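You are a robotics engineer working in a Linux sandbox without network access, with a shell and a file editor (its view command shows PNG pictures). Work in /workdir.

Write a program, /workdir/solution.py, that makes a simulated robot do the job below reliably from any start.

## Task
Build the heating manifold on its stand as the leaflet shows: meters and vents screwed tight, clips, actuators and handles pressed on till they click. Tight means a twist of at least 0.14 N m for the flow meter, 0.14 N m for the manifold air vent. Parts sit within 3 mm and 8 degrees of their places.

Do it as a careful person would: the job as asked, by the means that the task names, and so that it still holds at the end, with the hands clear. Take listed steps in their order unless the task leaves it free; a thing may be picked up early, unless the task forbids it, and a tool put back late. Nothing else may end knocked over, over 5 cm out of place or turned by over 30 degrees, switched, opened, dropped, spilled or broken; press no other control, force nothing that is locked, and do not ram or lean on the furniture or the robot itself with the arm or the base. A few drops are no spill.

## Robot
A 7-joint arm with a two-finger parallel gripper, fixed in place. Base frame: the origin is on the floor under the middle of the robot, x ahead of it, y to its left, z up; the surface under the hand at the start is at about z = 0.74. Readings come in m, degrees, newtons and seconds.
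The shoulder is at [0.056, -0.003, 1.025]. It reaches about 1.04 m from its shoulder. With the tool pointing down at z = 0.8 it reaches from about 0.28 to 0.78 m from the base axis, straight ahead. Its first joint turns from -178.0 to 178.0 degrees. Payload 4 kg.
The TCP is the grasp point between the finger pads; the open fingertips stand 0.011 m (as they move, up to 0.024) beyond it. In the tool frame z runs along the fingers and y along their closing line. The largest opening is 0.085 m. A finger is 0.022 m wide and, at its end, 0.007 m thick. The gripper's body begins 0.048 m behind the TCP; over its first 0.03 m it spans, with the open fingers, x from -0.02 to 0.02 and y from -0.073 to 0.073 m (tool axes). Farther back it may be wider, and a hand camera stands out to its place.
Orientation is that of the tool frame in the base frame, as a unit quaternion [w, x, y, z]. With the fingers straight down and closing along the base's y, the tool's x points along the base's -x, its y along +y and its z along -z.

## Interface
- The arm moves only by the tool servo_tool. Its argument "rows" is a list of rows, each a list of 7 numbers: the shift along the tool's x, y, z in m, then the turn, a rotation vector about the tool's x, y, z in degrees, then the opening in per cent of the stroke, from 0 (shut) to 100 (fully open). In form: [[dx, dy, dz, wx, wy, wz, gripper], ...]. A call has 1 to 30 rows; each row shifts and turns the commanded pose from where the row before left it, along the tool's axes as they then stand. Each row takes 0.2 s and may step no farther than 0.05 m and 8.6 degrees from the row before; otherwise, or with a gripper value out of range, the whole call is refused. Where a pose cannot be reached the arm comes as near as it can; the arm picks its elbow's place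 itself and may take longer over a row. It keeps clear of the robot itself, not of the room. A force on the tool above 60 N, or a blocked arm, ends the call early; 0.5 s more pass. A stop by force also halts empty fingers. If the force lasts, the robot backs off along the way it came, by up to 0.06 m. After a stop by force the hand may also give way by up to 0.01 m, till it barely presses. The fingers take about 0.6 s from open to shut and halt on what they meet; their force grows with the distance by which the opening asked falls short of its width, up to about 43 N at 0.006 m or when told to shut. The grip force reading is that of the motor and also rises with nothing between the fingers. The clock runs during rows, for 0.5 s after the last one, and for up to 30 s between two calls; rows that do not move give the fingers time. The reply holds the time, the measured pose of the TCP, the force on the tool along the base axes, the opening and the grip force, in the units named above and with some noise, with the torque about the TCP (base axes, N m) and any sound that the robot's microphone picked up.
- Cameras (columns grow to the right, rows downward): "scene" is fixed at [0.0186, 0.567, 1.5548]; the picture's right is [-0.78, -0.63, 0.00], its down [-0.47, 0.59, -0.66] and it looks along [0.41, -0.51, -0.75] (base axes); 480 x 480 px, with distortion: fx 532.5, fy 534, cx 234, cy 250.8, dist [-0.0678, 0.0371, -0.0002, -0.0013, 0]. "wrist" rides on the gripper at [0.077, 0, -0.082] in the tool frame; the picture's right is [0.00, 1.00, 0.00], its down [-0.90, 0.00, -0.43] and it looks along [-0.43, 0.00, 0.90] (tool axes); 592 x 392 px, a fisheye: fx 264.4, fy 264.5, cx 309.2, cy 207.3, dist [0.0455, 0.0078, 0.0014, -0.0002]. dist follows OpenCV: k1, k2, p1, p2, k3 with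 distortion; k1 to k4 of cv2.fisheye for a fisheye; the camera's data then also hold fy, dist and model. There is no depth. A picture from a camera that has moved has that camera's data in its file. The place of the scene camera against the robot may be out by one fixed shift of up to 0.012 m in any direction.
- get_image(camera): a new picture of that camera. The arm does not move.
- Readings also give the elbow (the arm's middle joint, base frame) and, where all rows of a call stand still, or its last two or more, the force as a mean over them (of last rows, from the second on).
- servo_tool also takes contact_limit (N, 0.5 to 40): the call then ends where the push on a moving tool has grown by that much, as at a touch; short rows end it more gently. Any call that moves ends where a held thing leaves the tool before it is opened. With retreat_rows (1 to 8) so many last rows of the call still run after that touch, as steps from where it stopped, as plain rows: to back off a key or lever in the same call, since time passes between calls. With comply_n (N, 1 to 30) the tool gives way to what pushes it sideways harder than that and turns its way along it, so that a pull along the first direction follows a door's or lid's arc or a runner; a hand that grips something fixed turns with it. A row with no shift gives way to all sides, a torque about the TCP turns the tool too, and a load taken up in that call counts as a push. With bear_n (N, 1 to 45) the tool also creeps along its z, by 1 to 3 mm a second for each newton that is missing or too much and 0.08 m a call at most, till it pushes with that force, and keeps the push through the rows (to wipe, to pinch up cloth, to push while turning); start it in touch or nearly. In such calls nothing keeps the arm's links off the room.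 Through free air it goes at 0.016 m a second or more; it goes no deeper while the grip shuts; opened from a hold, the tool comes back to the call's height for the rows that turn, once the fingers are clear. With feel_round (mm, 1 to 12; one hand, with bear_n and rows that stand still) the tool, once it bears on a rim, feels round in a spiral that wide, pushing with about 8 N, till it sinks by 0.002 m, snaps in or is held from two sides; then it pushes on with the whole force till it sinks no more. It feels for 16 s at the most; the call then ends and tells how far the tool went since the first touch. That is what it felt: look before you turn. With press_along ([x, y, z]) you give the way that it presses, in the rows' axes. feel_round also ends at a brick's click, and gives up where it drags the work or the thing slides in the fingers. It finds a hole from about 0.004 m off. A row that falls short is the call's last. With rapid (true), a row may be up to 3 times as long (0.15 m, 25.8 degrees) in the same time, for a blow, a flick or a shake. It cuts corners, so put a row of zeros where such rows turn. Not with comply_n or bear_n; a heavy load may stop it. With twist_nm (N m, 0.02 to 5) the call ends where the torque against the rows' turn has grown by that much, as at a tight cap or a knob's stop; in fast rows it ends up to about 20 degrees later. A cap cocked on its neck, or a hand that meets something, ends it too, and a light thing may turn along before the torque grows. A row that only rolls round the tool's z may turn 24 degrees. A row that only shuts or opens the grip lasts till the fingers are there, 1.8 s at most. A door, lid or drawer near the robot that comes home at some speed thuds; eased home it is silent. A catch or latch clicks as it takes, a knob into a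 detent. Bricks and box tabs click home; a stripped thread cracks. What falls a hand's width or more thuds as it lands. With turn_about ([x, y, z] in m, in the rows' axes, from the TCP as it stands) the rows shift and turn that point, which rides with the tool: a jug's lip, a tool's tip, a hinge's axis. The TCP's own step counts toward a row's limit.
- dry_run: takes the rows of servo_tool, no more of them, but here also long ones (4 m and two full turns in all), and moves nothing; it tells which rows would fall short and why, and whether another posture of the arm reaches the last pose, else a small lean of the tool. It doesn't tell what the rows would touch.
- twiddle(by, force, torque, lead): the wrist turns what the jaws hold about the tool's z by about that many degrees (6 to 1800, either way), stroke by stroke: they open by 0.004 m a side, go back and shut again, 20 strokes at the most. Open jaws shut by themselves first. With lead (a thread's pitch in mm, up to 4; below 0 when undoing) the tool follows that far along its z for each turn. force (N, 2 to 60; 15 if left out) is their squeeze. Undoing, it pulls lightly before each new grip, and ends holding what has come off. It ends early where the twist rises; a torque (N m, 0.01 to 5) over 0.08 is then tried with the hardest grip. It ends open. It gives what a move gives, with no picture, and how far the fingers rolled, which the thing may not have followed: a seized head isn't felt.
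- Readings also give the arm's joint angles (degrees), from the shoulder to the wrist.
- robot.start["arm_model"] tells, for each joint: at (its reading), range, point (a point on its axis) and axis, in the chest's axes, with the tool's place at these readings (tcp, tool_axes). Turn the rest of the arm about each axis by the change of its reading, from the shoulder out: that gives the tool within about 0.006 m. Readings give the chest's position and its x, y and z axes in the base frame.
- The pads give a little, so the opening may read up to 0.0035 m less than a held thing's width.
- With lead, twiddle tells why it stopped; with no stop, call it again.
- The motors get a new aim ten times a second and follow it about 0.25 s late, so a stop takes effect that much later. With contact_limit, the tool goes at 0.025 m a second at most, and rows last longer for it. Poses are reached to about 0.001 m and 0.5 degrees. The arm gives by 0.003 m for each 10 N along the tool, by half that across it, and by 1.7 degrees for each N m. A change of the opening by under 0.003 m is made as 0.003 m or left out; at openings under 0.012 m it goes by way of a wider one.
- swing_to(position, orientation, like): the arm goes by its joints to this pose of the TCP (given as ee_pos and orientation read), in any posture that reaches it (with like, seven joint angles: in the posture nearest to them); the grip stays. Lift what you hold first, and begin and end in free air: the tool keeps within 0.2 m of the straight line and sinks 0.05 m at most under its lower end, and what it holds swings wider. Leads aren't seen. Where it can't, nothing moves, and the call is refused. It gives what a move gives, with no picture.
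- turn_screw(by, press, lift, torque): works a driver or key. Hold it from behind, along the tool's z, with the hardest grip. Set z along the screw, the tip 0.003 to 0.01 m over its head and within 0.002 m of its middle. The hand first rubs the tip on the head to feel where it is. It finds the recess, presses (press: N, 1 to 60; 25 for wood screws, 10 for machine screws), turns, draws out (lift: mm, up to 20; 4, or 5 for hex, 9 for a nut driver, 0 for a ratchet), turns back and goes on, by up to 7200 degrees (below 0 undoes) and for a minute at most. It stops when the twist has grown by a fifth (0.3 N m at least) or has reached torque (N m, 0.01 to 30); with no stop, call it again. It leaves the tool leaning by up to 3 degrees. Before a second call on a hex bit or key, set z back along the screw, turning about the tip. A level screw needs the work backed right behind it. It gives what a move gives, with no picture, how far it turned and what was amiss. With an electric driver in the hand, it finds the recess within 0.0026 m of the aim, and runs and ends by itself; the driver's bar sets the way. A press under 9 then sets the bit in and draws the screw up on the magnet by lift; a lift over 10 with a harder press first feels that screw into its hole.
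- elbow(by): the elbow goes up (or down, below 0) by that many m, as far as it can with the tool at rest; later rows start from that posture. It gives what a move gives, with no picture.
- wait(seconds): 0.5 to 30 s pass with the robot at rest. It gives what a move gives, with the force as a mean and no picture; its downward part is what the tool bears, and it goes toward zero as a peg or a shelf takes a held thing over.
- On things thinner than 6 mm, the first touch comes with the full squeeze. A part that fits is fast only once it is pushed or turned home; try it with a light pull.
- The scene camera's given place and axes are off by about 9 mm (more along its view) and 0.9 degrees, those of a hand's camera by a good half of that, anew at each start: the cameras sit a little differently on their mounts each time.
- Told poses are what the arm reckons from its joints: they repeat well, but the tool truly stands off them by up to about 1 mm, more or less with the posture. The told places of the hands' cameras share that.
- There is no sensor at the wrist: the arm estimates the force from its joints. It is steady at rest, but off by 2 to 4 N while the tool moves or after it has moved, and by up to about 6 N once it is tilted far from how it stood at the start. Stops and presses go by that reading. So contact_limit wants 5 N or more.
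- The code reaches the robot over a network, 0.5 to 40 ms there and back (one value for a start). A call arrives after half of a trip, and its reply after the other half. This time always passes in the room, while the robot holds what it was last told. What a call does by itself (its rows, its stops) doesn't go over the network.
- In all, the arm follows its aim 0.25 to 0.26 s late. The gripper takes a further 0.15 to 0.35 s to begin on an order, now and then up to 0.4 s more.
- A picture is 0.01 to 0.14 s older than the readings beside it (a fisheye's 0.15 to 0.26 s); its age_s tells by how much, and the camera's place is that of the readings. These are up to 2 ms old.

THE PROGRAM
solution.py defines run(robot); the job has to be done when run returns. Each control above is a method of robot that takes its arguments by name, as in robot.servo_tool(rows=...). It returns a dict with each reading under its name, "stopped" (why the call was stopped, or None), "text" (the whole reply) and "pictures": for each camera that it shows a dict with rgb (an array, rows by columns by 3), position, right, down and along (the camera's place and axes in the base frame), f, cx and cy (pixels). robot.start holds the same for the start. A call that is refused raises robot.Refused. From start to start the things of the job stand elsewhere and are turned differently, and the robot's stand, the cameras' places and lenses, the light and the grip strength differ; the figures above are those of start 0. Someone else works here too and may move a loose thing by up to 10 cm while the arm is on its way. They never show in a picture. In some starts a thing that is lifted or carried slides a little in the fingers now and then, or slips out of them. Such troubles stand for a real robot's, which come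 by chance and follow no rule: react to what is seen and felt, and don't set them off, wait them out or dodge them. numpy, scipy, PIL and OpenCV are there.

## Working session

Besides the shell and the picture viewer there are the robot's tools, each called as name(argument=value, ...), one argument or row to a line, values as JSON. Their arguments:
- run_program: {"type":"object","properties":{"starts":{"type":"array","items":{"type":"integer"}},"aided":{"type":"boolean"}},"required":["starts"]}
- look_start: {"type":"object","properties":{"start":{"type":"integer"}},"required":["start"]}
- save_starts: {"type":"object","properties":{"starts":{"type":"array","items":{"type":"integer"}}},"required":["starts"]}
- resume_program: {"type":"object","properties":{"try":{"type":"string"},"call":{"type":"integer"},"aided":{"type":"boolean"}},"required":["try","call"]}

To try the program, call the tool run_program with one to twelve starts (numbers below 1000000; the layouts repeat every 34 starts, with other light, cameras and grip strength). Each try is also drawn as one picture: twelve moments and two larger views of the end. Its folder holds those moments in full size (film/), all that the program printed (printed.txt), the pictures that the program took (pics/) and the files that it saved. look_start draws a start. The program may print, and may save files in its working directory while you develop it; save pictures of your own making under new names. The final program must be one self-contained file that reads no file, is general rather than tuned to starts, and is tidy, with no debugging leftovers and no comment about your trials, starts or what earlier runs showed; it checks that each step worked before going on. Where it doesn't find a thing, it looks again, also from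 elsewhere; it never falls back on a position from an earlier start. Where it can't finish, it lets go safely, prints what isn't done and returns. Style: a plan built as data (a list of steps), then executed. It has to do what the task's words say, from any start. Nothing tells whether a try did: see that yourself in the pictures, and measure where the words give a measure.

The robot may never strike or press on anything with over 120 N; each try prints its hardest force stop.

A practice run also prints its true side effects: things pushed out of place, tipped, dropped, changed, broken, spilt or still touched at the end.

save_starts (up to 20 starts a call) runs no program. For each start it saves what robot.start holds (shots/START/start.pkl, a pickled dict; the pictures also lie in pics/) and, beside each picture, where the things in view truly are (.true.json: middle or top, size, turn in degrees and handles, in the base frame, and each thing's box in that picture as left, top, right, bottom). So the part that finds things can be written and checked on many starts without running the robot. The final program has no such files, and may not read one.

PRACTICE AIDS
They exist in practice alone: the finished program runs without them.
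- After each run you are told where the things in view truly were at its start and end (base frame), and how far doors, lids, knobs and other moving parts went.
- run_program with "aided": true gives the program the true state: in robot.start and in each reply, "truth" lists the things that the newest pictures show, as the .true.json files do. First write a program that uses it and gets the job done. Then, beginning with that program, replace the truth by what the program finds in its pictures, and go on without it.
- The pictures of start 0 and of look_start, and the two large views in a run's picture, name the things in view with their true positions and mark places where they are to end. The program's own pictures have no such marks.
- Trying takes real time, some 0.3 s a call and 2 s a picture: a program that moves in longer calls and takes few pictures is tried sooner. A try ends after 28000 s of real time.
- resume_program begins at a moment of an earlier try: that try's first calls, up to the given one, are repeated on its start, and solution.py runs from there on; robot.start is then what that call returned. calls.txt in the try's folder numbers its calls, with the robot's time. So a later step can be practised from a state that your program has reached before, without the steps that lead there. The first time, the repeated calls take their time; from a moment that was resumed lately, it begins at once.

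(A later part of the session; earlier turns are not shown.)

run_program(
  starts=[0,1,2,5,9,15],
  aided=true,
)

```text
start 0: the program ran to its end; ended at 925 s after 568 calls; force stops 0; side effects: none; picture: runs/041_start0/film.png
truly, at the start (base frame, m): flow bar middle [0.426, -0.024, 0.782], turned 178.0 degrees; return bar middle [0.405, -0.152, 0.781], turned -25.0 degrees; red lock ring middle [0.3, 0.334, 0.747], turned 1.0 degrees; red lock ring middle [0.74, 0.237, 0.747], turned 74.0 degrees; red lock ring middle [0.57, 0.089, 0.747], turned -113.0 degrees; saddle clip middle [0.646, 0.037, 0.748], turned -9.0 degrees; saddle clip middle [0.42, 0.423, 0.748], turned 11.0 degrees; saddle clip middle [0.384, -0.561, 0.748], turned -99.0 degrees; saddle clip middle [0.618, -0.229, 0.748], turned -56.0 degrees; flow meter middle [0.633, 0.295, 0.751], turned -34.0 degrees; valve actuator middle [0.582, -0.463, 0.76], turned -92.0 degrees; flow meter middle [0.435, 0.19, 0.751], turned 133.0 degrees; valve actuator middle [0.649, -0.052, 0.76], turned 122.0 degrees; flow meter middle [0.551, 0.362, 0.751], turned 102.0 degrees; valve actuator middle [0.317, -0.404, 0.76], turned 136.0 degrees; manifold air vent middle [0.518, 0.16, 0.754], turned 153.0 degrees
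truly, at the end (base frame, m): flow bar middle [0.523, -0.293, 0.76], turned 154.0 degrees; return bar middle [0.48, -0.043, 0.802], turned -90.0 degrees; red lock ring middle [0.3, 0.334, 0.747], turned 1.0 degrees; red lock ring middle [0.74, 0.237, 0.747], turned 74.0 degrees; red lock ring middle [0.524, 0.231, 0.747], turned -100.0 degrees; saddle clip middle [0.646, 0.037, 0.748], turned -9.0 degrees; saddle clip middle [0.42, 0.423, 0.748], turned 11.0 degrees; saddle clip middle [0.384, -0.561, 0.748], turned -99.0 degrees; saddle clip middle [0.618, -0.229, 0.748], turned -56.0 degrees; flow meter middle [0.633, 0.295, 0.751], turned -34.0 degrees; valve actuator middle [0.582, -0.463, 0.76], turned -92.0 degrees; flow meter middle [0.435, 0.19, 0.751], turned 133.0 degrees; valve actuator middle [0.693, -0.108, 0.76], turned -64.0 degrees; flow meter middle [0.551, 0.362, 0.751], turned 102.0 degrees; valve actuator middle [0.317, -0.404, 0.76], turned 136.0 degrees; manifold air vent middle [0.518, 0.16, 0.754], turned 153.0 degrees
Setback: injected
Setback: the return bar does not go on
Setback: injected
Setback: the fingers meet something
Setback: the fingers meet something
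Setback: the fingers meet something
Not done: flow bar, saddle clip, saddle clip, saddle clip, saddle clip, blue handle, red handle, flow meter, flow meter, flow meter, lock ring, lock ring, lock ring, air vent, air vent, actuator, actuator, actuator

start 1: the program ran to its end; ended at 938 s after 507 calls; force stops 0; side effects: none; picture: runs/041_start1/film.png
truly, at the start (base frame, m): flow bar middle [0.335, 0.092, 0.782], turned -90.0 degrees; return bar middle [0.452, -0.157, 0.785], turned 2.0 degrees; red lock ring middle [0.535, 0.307, 0.747], turned 90.0 degrees; red lock ring middle [0.516, 0.048, 0.747], turned 83.0 degrees; red lock ring middle [0.503, 0.179, 0.747], turned 157.0 degrees; saddle clip middle [0.644, -0.05, 0.748], turned 53.0 degrees; saddle clip middle [0.415, 0.11, 0.748], turned -158.0 degrees; saddle clip middle [0.571, -0.338, 0.748], turned -102.0 degrees; saddle clip middle [0.357, -0.48, 0.748], turned 145.0 degrees; flow meter middle [0.384, 0.329, 0.751], turned 106.0 degrees; valve actuator middle [0.495, -0.364, 0.76], turned -40.0 degrees; flow meter middle [0.678, 0.064, 0.751], turned 6.0 degrees; valve actuator middle [0.672, -0.238, 0.76], turned 160.0 degrees; flow meter middle [0.677, -0.152, 0.751], turned -56.0 degrees; valve actuator middle [0.42, -0.265, 0.76], turned 25.0 degrees; manifold air vent middle [0.418, 0.017, 0.754], turned -54.0 degrees
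truly, at the end (base frame, m): flow bar middle [0.322, 0.114, 0.761], turned -177.0 degrees; return bar middle [0.48, -0.093, 0.802], turned -90.0 degrees; red lock ring middle [0.535, 0.307, 0.747], turned 90.0 degrees; red lock ring middle [0.685, 0.18, 0.747], turned 95.0 degrees; red lock ring middle [0.503, 0.179, 0.747], turned 157.0 degrees; saddle clip middle [0.644, -0.05, 0.748], turned 53.0 degrees; saddle clip middle [0.424, 0.075, 0.748], turned -100.0 degrees; saddle clip middle [0.571, -0.338, 0.748], turned -102.0 degrees; saddle clip middle [0.357, -0.48, 0.748], turned 145.0 degrees; flow meter middle [0.384, 0.329, 0.751], turned 106.0 degrees; valve actuator middle [0.495, -0.364, 0.76], turned -40.0 degrees; flow meter middle [0.678, 0.064, 0.751], turned 6.0 degrees; valve actuator middle [0.672, -0.238, 0.76], turned 160.0 degrees; flow meter middle [0.677, -0.152, 0.751], turned -56.0 degrees; valve actuator middle [0.42, -0.265, 0.76], turned 25.0 degrees; manifold air vent middle [0.391, -0.003, 0.755], turned -144.0 degrees
Setback: injected
Setback: injected
Setback: the fingers meet something
Setback: the fingers meet something
Setback: the fingers meet something
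Not done: flow bar, saddle clip, saddle clip, saddle clip, saddle clip, blue handle, red handle, flow meter, flow meter, flow meter, lock ring, lock ring, lock ring, air vent, air vent, actuator, actuator, actuator

start 2: the program ran to its end; ended at 1247 s after 598 calls; force stops 0; side effects: none; picture: runs/041_start2/film.png
truly, at the start (base frame, m): flow bar middle [0.335, 0.192, 0.782], turned -90.0 degrees; return bar middle [0.424, -0.008, 0.784], turned -5.0 degrees; red lock ring middle [0.673, 0.179, 0.747], turned -50.0 degrees; red lock ring middle [0.633, 0.038, 0.747], turned 86.0 degrees; red lock ring middle [0.513, 0.159, 0.747], turned -31.0 degrees; saddle clip middle [0.509, 0.261, 0.748], turned -48.0 degrees; saddle clip middle [0.531, 0.41, 0.748], turned 130.0 degrees; saddle clip middle [0.373, -0.477, 0.748], turned -159.0 degrees; saddle clip middle [0.568, -0.219, 0.748], turned -78.0 degrees; flow meter middle [0.42, 0.377, 0.751], turned 57.0 degrees; valve actuator middle [0.273, -0.3, 0.76], turned -167.0 degrees; flow meter middle [0.421, 0.165, 0.751], turned -111.0 degrees; valve actuator middle [0.681, -0.206, 0.76], turned -5.0 degrees; flow meter middle [0.417, 0.26, 0.751], turned 167.0 degrees; valve actuator middle [0.421, -0.158, 0.76], turned 114.0 degrees; manifold air vent middle [0.659, 0.271, 0.754], turned 49.0 degrees
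truly, at the end (base frame, m): flow bar middle [0.55, 0.131, 0.814], turned -135.0 degrees; return bar middle [0.48, 0.007, 0.802], turned -90.0 degrees; red lock ring middle [0.673, 0.179, 0.747], turned -50.0 degrees; red lock ring middle [0.633, 0.038, 0.747], turned 86.0 degrees; red lock ring middle [0.486, -0.239, 0.747], turned -92.0 degrees; saddle clip middle [0.509, 0.261, 0.748], turned -48.0 degrees; saddle clip middle [0.531, 0.41, 0.748], turned 130.0 degrees; saddle clip middle [0.373, -0.477, 0.748], turned -159.0 degrees; saddle clip middle [0.568, -0.219, 0.748], turned -78.0 degrees; flow meter middle [0.42, 0.377, 0.751], turned 57.0 degrees; valve actuator middle [0.273, -0.3, 0.76], turned -167.0 degrees; flow meter middle [0.421, 0.165, 0.751], turned -111.0 degrees; valve actuator middle [0.681, -0.206, 0.76], turned -5.0 degrees; flow meter middle [0.417, 0.26, 0.751], turned 167.0 degrees; valve actuator middle [0.421, -0.158, 0.76], turned 114.0 degrees; manifold air vent middle [0.659, 0.271, 0.754], turned 49.0 degrees
Setback: injected
Setback: injected
Setback: no flow bar can be brought to its place
Setback: no flow bar can be brought to its place
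Setback: no flow bar can be brought to its place
Not done: flow bar, saddle clip, saddle clip, saddle clip, saddle clip, blue handle, red handle, flow meter, flow meter, flow meter, lock ring, lock ring, lock ring, air vent, air vent, actuator, actuator, actuator

start 5: the program ran to its end; ended at 691 s after 393 calls; force stops 0; side effects: mf actuator3 on the floor; picture: runs/041_start5/film.png
truly, at the start (base frame, m): flow bar middle [0.285, 0.392, 0.782], turned -90.0 degrees; return bar middle [0.488, 0.034, 0.776], turned 171.0 degrees; red lock ring middle [0.489, 0.596, 0.747], turned -118.0 degrees; red lock ring middle [0.548, 0.737, 0.747], turned -45.0 degrees; red lock ring middle [0.358, 0.298, 0.747], turned -16.0 degrees; saddle clip middle [0.339, 0.43, 0.748], turned -179.0 degrees; saddle clip middle [0.215, 0.325, 0.748], turned 13.0 degrees; saddle clip middle [0.418, -0.16, 0.748], turned 77.0 degrees; saddle clip middle [0.422, -0.279, 0.748], turned -8.0 degrees; flow meter middle [0.635, 0.441, 0.751], turned 19.0 degrees; valve actuator middle [0.499, -0.269, 0.76], turned 163.0 degrees; flow meter middle [0.508, 0.444, 0.751], turned -166.0 degrees; valve actuator middle [0.735, -0.082, 0.76], turned 180.0 degrees; flow meter middle [0.393, 0.408, 0.751], turned -1.0 degrees; valve actuator middle [0.36, -0.063, 0.76], turned 107.0 degrees; manifold air vent middle [0.691, 0.545, 0.754], turned 63.0 degrees
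truly, at the end (base frame, m): flow bar middle [0.52, 0.207, 0.857], turned -90.0 degrees; return bar middle [0.43, 0.207, 0.802], turned -90.0 degrees; red lock ring middle [0.489, 0.596, 0.747], turned -118.0 degrees; red lock ring middle [0.548, 0.737, 0.747], turned -45.0 degrees; red lock ring middle [0.358, 0.298, 0.747], turned -16.0 degrees; saddle clip middle [0.339, 0.43, 0.748], turned -179.0 degrees; saddle clip middle [0.215, 0.325, 0.748], turned 13.0 degrees; saddle clip middle [0.41, -0.195, 0.748], turned 28.0 degrees; saddle clip middle [0.422, -0.279, 0.748], turned -8.0 degrees; flow meter middle [0.635, 0.441, 0.751], turned 19.0 degrees; valve actuator middle [0.499, -0.269, 0.76], turned 163.0 degrees; flow meter middle [0.508, 0.444, 0.751], turned -166.0 degrees; valve actuator middle [0.735, -0.082, 0.76], turned 180.0 degrees; flow meter middle [0.393, 0.408, 0.751], turned -1.0 degrees; manifold air vent middle [0.691, 0.545, 0.754], turned 63.0 degrees; red butterfly handle middle [0.447, -0.177, 0.748], turned 49.0 degrees
Setback: injected
Setback: injected
Not done: saddle clip, saddle clip, saddle clip, saddle clip, blue handle, red handle, flow meter, flow meter, flow meter, lock ring, lock ring, lock ring, air vent, air vent, actuator, actuator, actuator

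start 9: the program ran to its end; ended at 625 s after 326 calls; force stops 0; side effects: none; picture: runs/041_start9/film.png
truly, at the start (base frame, m): flow bar middle [0.335, 0.242, 0.782], turned -90.0 degrees; return bar middle [0.425, 0.003, 0.782], turned -162.0 degrees; red lock ring middle [0.281, 0.208, 0.747], turned -82.0 degrees; red lock ring middle [0.665, 0.265, 0.747], turned 167.0 degrees; red lock ring middle [0.267, 0.282, 0.747], turned 133.0 degrees; saddle clip middle [0.407, 0.481, 0.748], turned 8.0 degrees; saddle clip middle [0.411, 0.166, 0.748], turned -95.0 degrees; saddle clip middle [0.629, 0.066, 0.748], turned -179.0 degrees; saddle clip middle [0.604, -0.293, 0.748], turned 137.0 degrees; flow meter middle [0.522, 0.279, 0.751], turned -146.0 degrees; valve actuator middle [0.599, -0.194, 0.76], turned -24.0 degrees; flow meter middle [0.669, 0.152, 0.751], turned 54.0 degrees; valve actuator middle [0.343, -0.304, 0.76], turned -126.0 degrees; flow meter middle [0.68, 0.053, 0.751], turned 12.0 degrees; valve actuator middle [0.448, -0.149, 0.76], turned 84.0 degrees; manifold air vent middle [0.428, 0.245, 0.754], turned -138.0 degrees
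truly, at the end (base frame, m): flow bar middle [0.57, 0.056, 0.857], turned -90.0 degrees; return bar middle [0.48, 0.057, 0.802], turned -90.0 degrees; red lock ring middle [0.281, 0.208, 0.747], turned -82.0 degrees; red lock ring middle [0.665, 0.265, 0.747], turned 167.0 degrees; red lock ring middle [0.267, 0.282, 0.747], turned 133.0 degrees; saddle clip middle [0.407, 0.481, 0.748], turned 8.0 degrees; saddle clip middle [0.411, 0.166, 0.748], turned -95.0 degrees; saddle clip middle [0.629, 0.066, 0.748], turned -179.0 degrees; saddle clip middle [0.604, -0.293, 0.748], turned 137.0 degrees; flow meter middle [0.522, 0.279, 0.751], turned -146.0 degrees; valve actuator middle [0.599, -0.194, 0.76], turned -24.0 degrees; flow meter middle [0.669, 0.152, 0.751], turned 54.0 degrees; valve actuator middle [0.343, -0.304, 0.76], turned -126.0 degrees; flow meter middle [0.68, 0.053, 0.751], turned 12.0 degrees; valve actuator middle [0.448, -0.149, 0.76], turned 84.0 degrees; manifold air vent middle [0.428, 0.245, 0.754], turned -138.0 degrees
Setback: injected
Setback: injected
Not done: saddle clip, saddle clip, saddle clip, saddle clip, blue handle, red handle, flow meter, flow meter, flow meter, lock ring, lock ring, lock ring, air vent, air vent, actuator, actuator, actuator

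start 15: the program ran to its end; ended at 1127 s after 672 calls; force stops 0; side effects: none; picture: runs/041_start15/film.png
truly, at the start (base frame, m): flow bar middle [0.285, 0.492, 0.782], turned -90.0 degrees; return bar middle [0.529, -0.004, 0.776], turned -8.0 degrees; red lock ring middle [0.649, 0.422, 0.747], turned 75.0 degrees; red lock ring middle [0.603, 0.663, 0.747], turned -103.0 degrees; red lock ring middle [0.342, 0.599, 0.747], turned -59.0 degrees; saddle clip middle [0.644, 0.271, 0.748], turned 79.0 degrees; saddle clip middle [0.241, 0.618, 0.748], turned -2.0 degrees; saddle clip middle [0.466, -0.1, 0.748], turned 47.0 degrees; saddle clip middle [0.54, -0.139, 0.748], turned 164.0 degrees; flow meter middle [0.507, 0.783, 0.751], turned 149.0 degrees; valve actuator middle [0.523, 0.084, 0.76], turned 2.0 degrees; flow meter middle [0.331, 0.706, 0.751], turned 179.0 degrees; valve actuator middle [0.594, 0.35, 0.76], turned 170.0 degrees; flow meter middle [0.576, 0.47, 0.751], turned -159.0 degrees; valve actuator middle [0.444, -0.203, 0.76], turned 81.0 degrees; manifold air vent middle [0.463, 0.528, 0.754], turned 158.0 degrees
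truly, at the end (base frame, m): flow bar middle [0.55, -0.046, 0.76], turned 174.0 degrees; return bar middle [0.304, -0.226, 0.76], turned 127.0 degrees; red lock ring middle [0.649, 0.422, 0.747], turned 75.0 degrees; red lock ring middle [0.603, 0.663, 0.747], turned -103.0 degrees; red lock ring middle [0.342, 0.599, 0.747], turned -59.0 degrees; saddle clip middle [0.645, 0.308, 0.748], turned 107.0 degrees; saddle clip middle [0.241, 0.618, 0.748], turned -2.0 degrees; saddle clip middle [0.453, -0.127, 0.748], turned 66.0 degrees; saddle clip middle [0.54, -0.139, 0.748], turned 164.0 degrees; flow meter middle [0.507, 0.783, 0.751], turned 149.0 degrees; valve actuator middle [0.655, 0.273, 0.76], turned 109.0 degrees; flow meter middle [0.331, 0.706, 0.751], turned 179.0 degrees; valve actuator middle [0.594, 0.35, 0.76], turned 170.0 degrees; valve actuator middle [0.448, -0.203, 0.76], turned -8.0 degrees; manifold air vent middle [0.48, 0.576, 0.755], turned -110.0 degrees; red butterfly handle middle [0.611, -0.194, 0.748], turned -19.0 degrees
Setback: injected
Setback: the held thing left the tool; the commanded pose is now the measured one
Setback: injected
Setback: the fingers meet something
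Setback: the held thing left the tool; the commanded pose is now the measured one
Setback: the return bar is not where it was
Setback: the fingers meet something
Setback: stopped in row 4: the held thing left the tool; the commanded pose is now the measured one
Not done: return bar, flow bar, saddle clip, saddle clip, saddle clip, saddle clip, blue handle, red handle, flow meter, flow meter, flow meter, lock ring, lock ring, lock ring, air vent, air vent, actuator, actuator, actuator
```

```bash
cd /workdir; ls; wc -l src/*; cat dev/mk.sh dev/fin.sh dev/lq.sh
```

```text
dev
pics
py
runs
shots
solution.py
src
src_v1
src_v2
src_v3
src_v4
src_v5
start0
tmp
   212 src/a_geom.py
   155 src/b_parts.py
   196 src/c_vision.py
   368 src/d_arm.py
   194 src/e_plan.py
   298 src/f_find.py
   261 src/g_scene.py
   291 src/h_hand.py
   256 src/i_job.py
  2231 total
[29 Dec 16:55] Run 031 (12 starts, 2 h): programs run IN MY SANDBOX -> 7 died of OOM (4 GB). Must cut memory (<250MB each). Results: 21 ok; 2 (return bar reversed), 6 (far clip), 7 (red handle lost), 9 (clips unpickable) failed.
[29 Dec] fixed: memory 300MB, bar flip (BAR_ENDS), duplicates, no hub grip (wedges on finger), push replaces drag. Batch 032 = 0,1,2,4,5,6,7,8,9; dev/mon.sh = memory monitor; dev/slips.py, dev/tr.py (truth per pic), dev/sv.py+t3 (offline survey test), dev/ex.py
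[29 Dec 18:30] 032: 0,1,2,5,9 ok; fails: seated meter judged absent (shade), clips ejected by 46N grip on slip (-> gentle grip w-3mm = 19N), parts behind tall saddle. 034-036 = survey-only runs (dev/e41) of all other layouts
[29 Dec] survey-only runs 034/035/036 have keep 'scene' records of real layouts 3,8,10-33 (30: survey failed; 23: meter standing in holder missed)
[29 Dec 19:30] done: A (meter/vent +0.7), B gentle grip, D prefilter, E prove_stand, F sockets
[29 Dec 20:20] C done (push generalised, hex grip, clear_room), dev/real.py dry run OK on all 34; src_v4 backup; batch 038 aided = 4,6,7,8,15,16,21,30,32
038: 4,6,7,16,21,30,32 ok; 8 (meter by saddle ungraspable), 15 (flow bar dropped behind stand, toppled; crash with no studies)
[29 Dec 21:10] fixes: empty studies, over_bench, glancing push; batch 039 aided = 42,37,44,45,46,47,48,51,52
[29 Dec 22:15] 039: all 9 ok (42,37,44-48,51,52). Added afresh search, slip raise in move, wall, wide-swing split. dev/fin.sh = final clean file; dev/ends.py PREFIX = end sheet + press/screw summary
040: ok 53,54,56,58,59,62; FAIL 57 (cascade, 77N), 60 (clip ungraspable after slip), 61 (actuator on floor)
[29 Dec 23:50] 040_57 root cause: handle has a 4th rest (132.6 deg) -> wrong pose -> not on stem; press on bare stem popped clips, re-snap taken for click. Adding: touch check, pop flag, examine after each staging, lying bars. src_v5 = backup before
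#!/bin/bash
# mk.sh [devfile] | mk.sh RUNPREFIX NDONE
cd /workdir
if [ -n "$2" ]; then cat src/[a-z]_*.py dev/proxy.py > solution.py; echo "RESUME=('$1',$2)" >> solution.py
else cat src/[a-z]_*.py dev/proxy.py ${1:+dev/$1.py} > solution.py; fi
(cd tmp; python3 -c "import sys; sys.path.insert(0,'..'); import solution")
#!/bin/bash
# fin.sh: the clean, final solution.py
cd /workdir; cat src/[a-z]_*.py | grep -v '# DBG$' > solution.py
(cd tmp; python3 -c "import sys; sys.path.insert(0,'..'); import solution"); grep -n -w -e log -e keep -e DBG -e Proxy solution.py | grep -v -e np.log -e 'keep\b[^(]' -e 'keep$' -e 'log lightness' -e 'log of' -e 'log likel'; wc -l solution.py
#!/bin/bash
# short log: lq.sh [runprefix] [extra grep -v args]
R=$(ls -d /workdir/runs/${1}* | head -1); shift
grep -v -e " swing " -e " servo " -e " wait " -e "PIC" -e "recheck [^*]*$" -e "^  room " -e " twidd " "$@" $R/log.txt | cut -c1-170
```

```bash
cd /workdir; cat src/b_parts.py
```

```text
# ---------------------------------------------------------------- the things of the job (mm, z up when fitted)

SADDLE_X, BAR_Y, BAR_Z = 88, {"red": 45, "blue": -45}, {"red": 122, "blue": 67}
PORTS_X, VENT_X, STEM_X, PORT_Z = (-50, 0, 50), 128, -132, 28


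def stand_shape():
    solids = [box("wood", 124.4, 84.4, (0, 10))]
    for x in (-SADDLE_X, SADDLE_X):
        solids.append(box("steel", (x - 14.7, x + 14.7), 79.5, (10, 12)))
        for colour, y in BAR_Y.items():
            seat = BAR_Z[colour] - 16
            solids.append(box("steel", (x - 7.7, x + 7.7), (y - 26, y + 26), (10, seat)))
            solids.append(box(colour, (x - 7.9, x + 7.9), (y - 26.2, y + 26.2), (seat - 18.8, seat - 8.5)))
            solids += [box("vague", (x - 8, x + 8), (y + k * 15.5, y + k * 22), (seat, seat + 24)) for k in (1, -1)]
    return Shape(solids)


def bar_shape(colour):
    solids = [box("steel", (-100, 101), 15.6, 15.6), box(colour, 70, 15.8, (-6.3, 3.7)), box("brass", (101, 145), 14.2, 14.2),
              rod("brass", 31, -149, -112, axis="x"), rod("brass", 17.8, 0, 23, (STEM_X, 0)),
              box("brass", (STEM_X - 4, STEM_X + 4), 2.7, (23, 33))]
    solids += [rod("brass", 32, x, x + 11, axis="x", sides=6, spin=30) for x in (-159, -111)]
    solids += [box(colour, (x - 1.2, x + 1.2), 19.6, (-18, 18.9)) for x in (-98, -78, 78, 98)]
    solids += [rod("vague", 20, -40, -15, (x, 0), sides=12) for x in PORTS_X]
    for x in PORTS_X + (VENT_X,):
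        if colour == "red" or x == VENT_X:
            solids += [rod("brass", 24.3, 0, PORT_Z, (x, 0)), rod("hole", 12.5, 20, PORT_Z + 0.05, (x, 0))]
        else:
            solids += [rod("brass", 31.5, 0, 19.7, (x, 0)), rod("grey", 23.4, 0, PORT_Z, (x, 0))]
    return Shape(solids)


def cradle_shape():
    blocks = [box("wood", (k * 81.3, k * 95), 24.4, (0, 30.5)) for k in (1, -1)]
    lugs = [box("wood", (k * 81.3, k * 95), (j * 18, j * 24.4), (0, 38)) for k in (1, -1) for j in (1, -1)]
    return Shape([box("wood", 99, 24.4, (0, 5.5))] + blocks + lugs)


def holder_shape(holes):
    return Shape([box("wood", holes[-1] + 25.8, 14.1, (0, 16))] + [rod("hole", 13.7, 1, 16.05, (x, 0)) for x in holes])


def leaflet_shape():
    return Shape([Solid("paper", [(0, 0), (2, 0), (147, 267), (145, 267)], -210, 210, "x")])


def clip_shape():
    bridge = [(-25.5, 28.3), (25.5, 28.3), (25.5, 33), (22.5, 36), (-22.5, 36), (-25.5, 33)]
    legs = [[(k * 25.5, 0), (k * 25.5, 28.3), (k * 21.5, 28.3), (k * 21.5, 5), (k * 24.5, 0)] for k in (1, -1)]
    pad = Solid("black", [(-6, 26), (6, 26), (8, 28.3), (-8, 28.3)], -21.5, 21.5, "x")
    return Shape([pad] + [Solid("black", side, -8, 8, "y") for side in [bridge] + legs])


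def handle_shape(colour):
    wings = [[(k * 9, 3), (k * 14, 3), (k * 25, 12), (k * 25, 21), (k * 13, 21), (k * 9, 16)] for k in (1, -1)]
    return Shape([box(colour, 9, 7.6, (0, 16))] + [Solid(colour, wing, -3, 3, "y") for wing in wings])


def meter_shape():
    return Shape([rod("brass", 11.2, 0, 12), rod("brass", 23.8, 12, 24, sides=6), rod("white", 14.4, 24, 62),
                  rod("white", 14.4, 62, 64, taper=0.7), rod("red", 14.6, 40, 45)])


def ring_shape():
    return Shape([rod("red", 24.7, 0, 13.7), rod("vague", 17, -0.05, 13.75)])


def vent_shape():
    return Shape([rod("brass", 11.3, 0, 12), rod("brass", 22, 12, 18), rod("brass", 24.5, 18, 20, taper=1.16),
                  rod("brass", 28.4, 20, 49), rod("brass", 28.4, 49, 51.5, taper=0.82), rod("black", 9, 51.5, 58)])


def actuator_shape():
    return Shape([rod("grey", 40, 0, 11.5, sides=32), rod("white", 40.1, 11.5, 47, sides=32),
                  rod("white", 40.1, 47, 50, sides=32, taper=0.85), rod("blue", 15, 49, 50.1), rod("vague", 25, -0.05, 1)])


UPRIGHT, LYING, UPSIDE_DOWN = np.eye(4), turn(X, 90), turn(X, 180)


@dataclass(eq=False)
class Kind:
    name: str
    shape: Shape
    colours: tuple = ()                 # the materials by which it catches the eye
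    plain: float = 1                    # how plainly it shows in a clear picture
    count: int = 1
    spins: int = 1                      # in how many turns about its z it is the same
    rests: tuple = (UPRIGHT,)           # the ways in which it lies on a level top; it is put down in the first
    grips: tuple = ()                   # closing axis, grip point (mm) and width (mm), the surest first

    @property
    def stands(self):
        return self.rests[0] is UPRIGHT

    def resting(self, rest, place, yaw=0.0):
        """Its pose with its middle over a place on a level top."""
        corners = apply(rest, self.shape.corners)
        return pose(place) @ turn(Z, yaw) @ pose(-np.r_[apply(rest, self.shape.centre)[:2], corners[:, 2].min()]) @ rest


def across(width, heights, axis=X):
    return tuple((axis, (0, 0, z), width) for z in heights)


BENCH_TOP = Shape([box("bench", 640, (-270, 415), 20)])
STAND = Kind("stand", stand_shape(), ("wood",), 0.5)
LEAFLET = Kind("leaflet", leaflet_shape(), ("paper",), 0.4)
LEAFLET_ROOM = Kind("leaflet", Shape([Solid("vague", [(-6, 0), (220, 0), (165, 275), (143, 275)], -215, 215, "x")]))
CRADLE = Kind("cradle", cradle_shape(), ("wood",), 0.4, 2, 2)
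HOLES = (-60, 0, 60), (-30, 30)
HOLDERS = [Kind("holder", holder_shape(holes), ("wood",), 2.4, 1, 2) for holes in HOLES]
BARS = {colour: Kind(name, bar_shape(colour), (colour, "brass"), plain, 1, 1, (UPRIGHT, LYING, turn(X, -90)),
                     tuple((Y, (x - 12, 0, 2), 32) for x in (0, -8, 8, -16, 16, -26, 26)) + across(68, [-6], Z) + across(24, ports))
        for colour, name, plain, ports in (("blue", "return bar", 0.45, [27, 28.5]), ("red", "flow bar", 0.8, [23, 24.5]))}
BAR_ENDS = Shape([solid for solid in BARS["red"].shape.solids if abs(solid.centre[0]) > 0.1])
HANDLES = {colour: Kind(colour + " handle", handle_shape(colour), (colour,), 1.6, 1, 2,
                        (UPRIGHT, LYING, UPSIDE_DOWN, turn(X, 132.6)), across(50, [16]) + across(15.5, [9], Y)) for colour in BARS}
CLIP = Kind("saddle clip", clip_shape(), ("black",), 1.0, 4, 2, (UPRIGHT, LYING, UPSIDE_DOWN, turn(Y, 90)),
            across(51, [27, 21]) + across(16, [31, 34.5], Y) + across(10, [31], Z))
METER = Kind("flow meter", meter_shape(), ("brass", "white"), 0.65, 3, 24, (turn(X, 97), turn(X, 84), UPRIGHT),
             across(14.4, [40, 46, 52]) + across(64, [32], Z) + across(26, [18]))
RING = Kind("lock ring", ring_shape(), ("red",), 2.5, 3, 24, (UPRIGHT, LYING), across(25, [7]) + across(14, [7], Z) + across(25, [11.5]))
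VENT = Kind("air vent", vent_shape(), ("brass",), 1.1, 2, 24, (LYING, UPRIGHT),
            across(28.4, [36, 42, 30]) + across(58, [29], Z))
ACTUATOR = Kind("actuator", actuator_shape(), ("white",), 1.0, 3, 24, (UPRIGHT, LYING, UPSIDE_DOWN),
                across(40, [30, 37, 23]) + across(50, [25], Z))
SOCKETS = {(part, holder): [at(x, 0, 4) for x in holes] for part, holder, holes in zip((METER, VENT), HOLDERS, HOLES)}
FITTINGS = [HOLDERS[0], CRADLE, HOLDERS[1]]
SMALL_PARTS = [ACTUATOR, VENT, METER, *HANDLES.values(), RING, CLIP]


@dataclass(eq=False)
class Thing:
    kind: Kind
    T: np.ndarray
    sure: float = 1
    seen: float = 1
    loose: bool = True
    tries: int = 0                      # how often it has been tried since it was last moved

    @property
    def body(self):
        return self.kind.shape, self.T

    @property
    def centre(self):
        return apply(self.T, self.kind.shape.centre)

    @property
    def on_bench(self):
        return self.centre[2] < BENCH + 0.055
```

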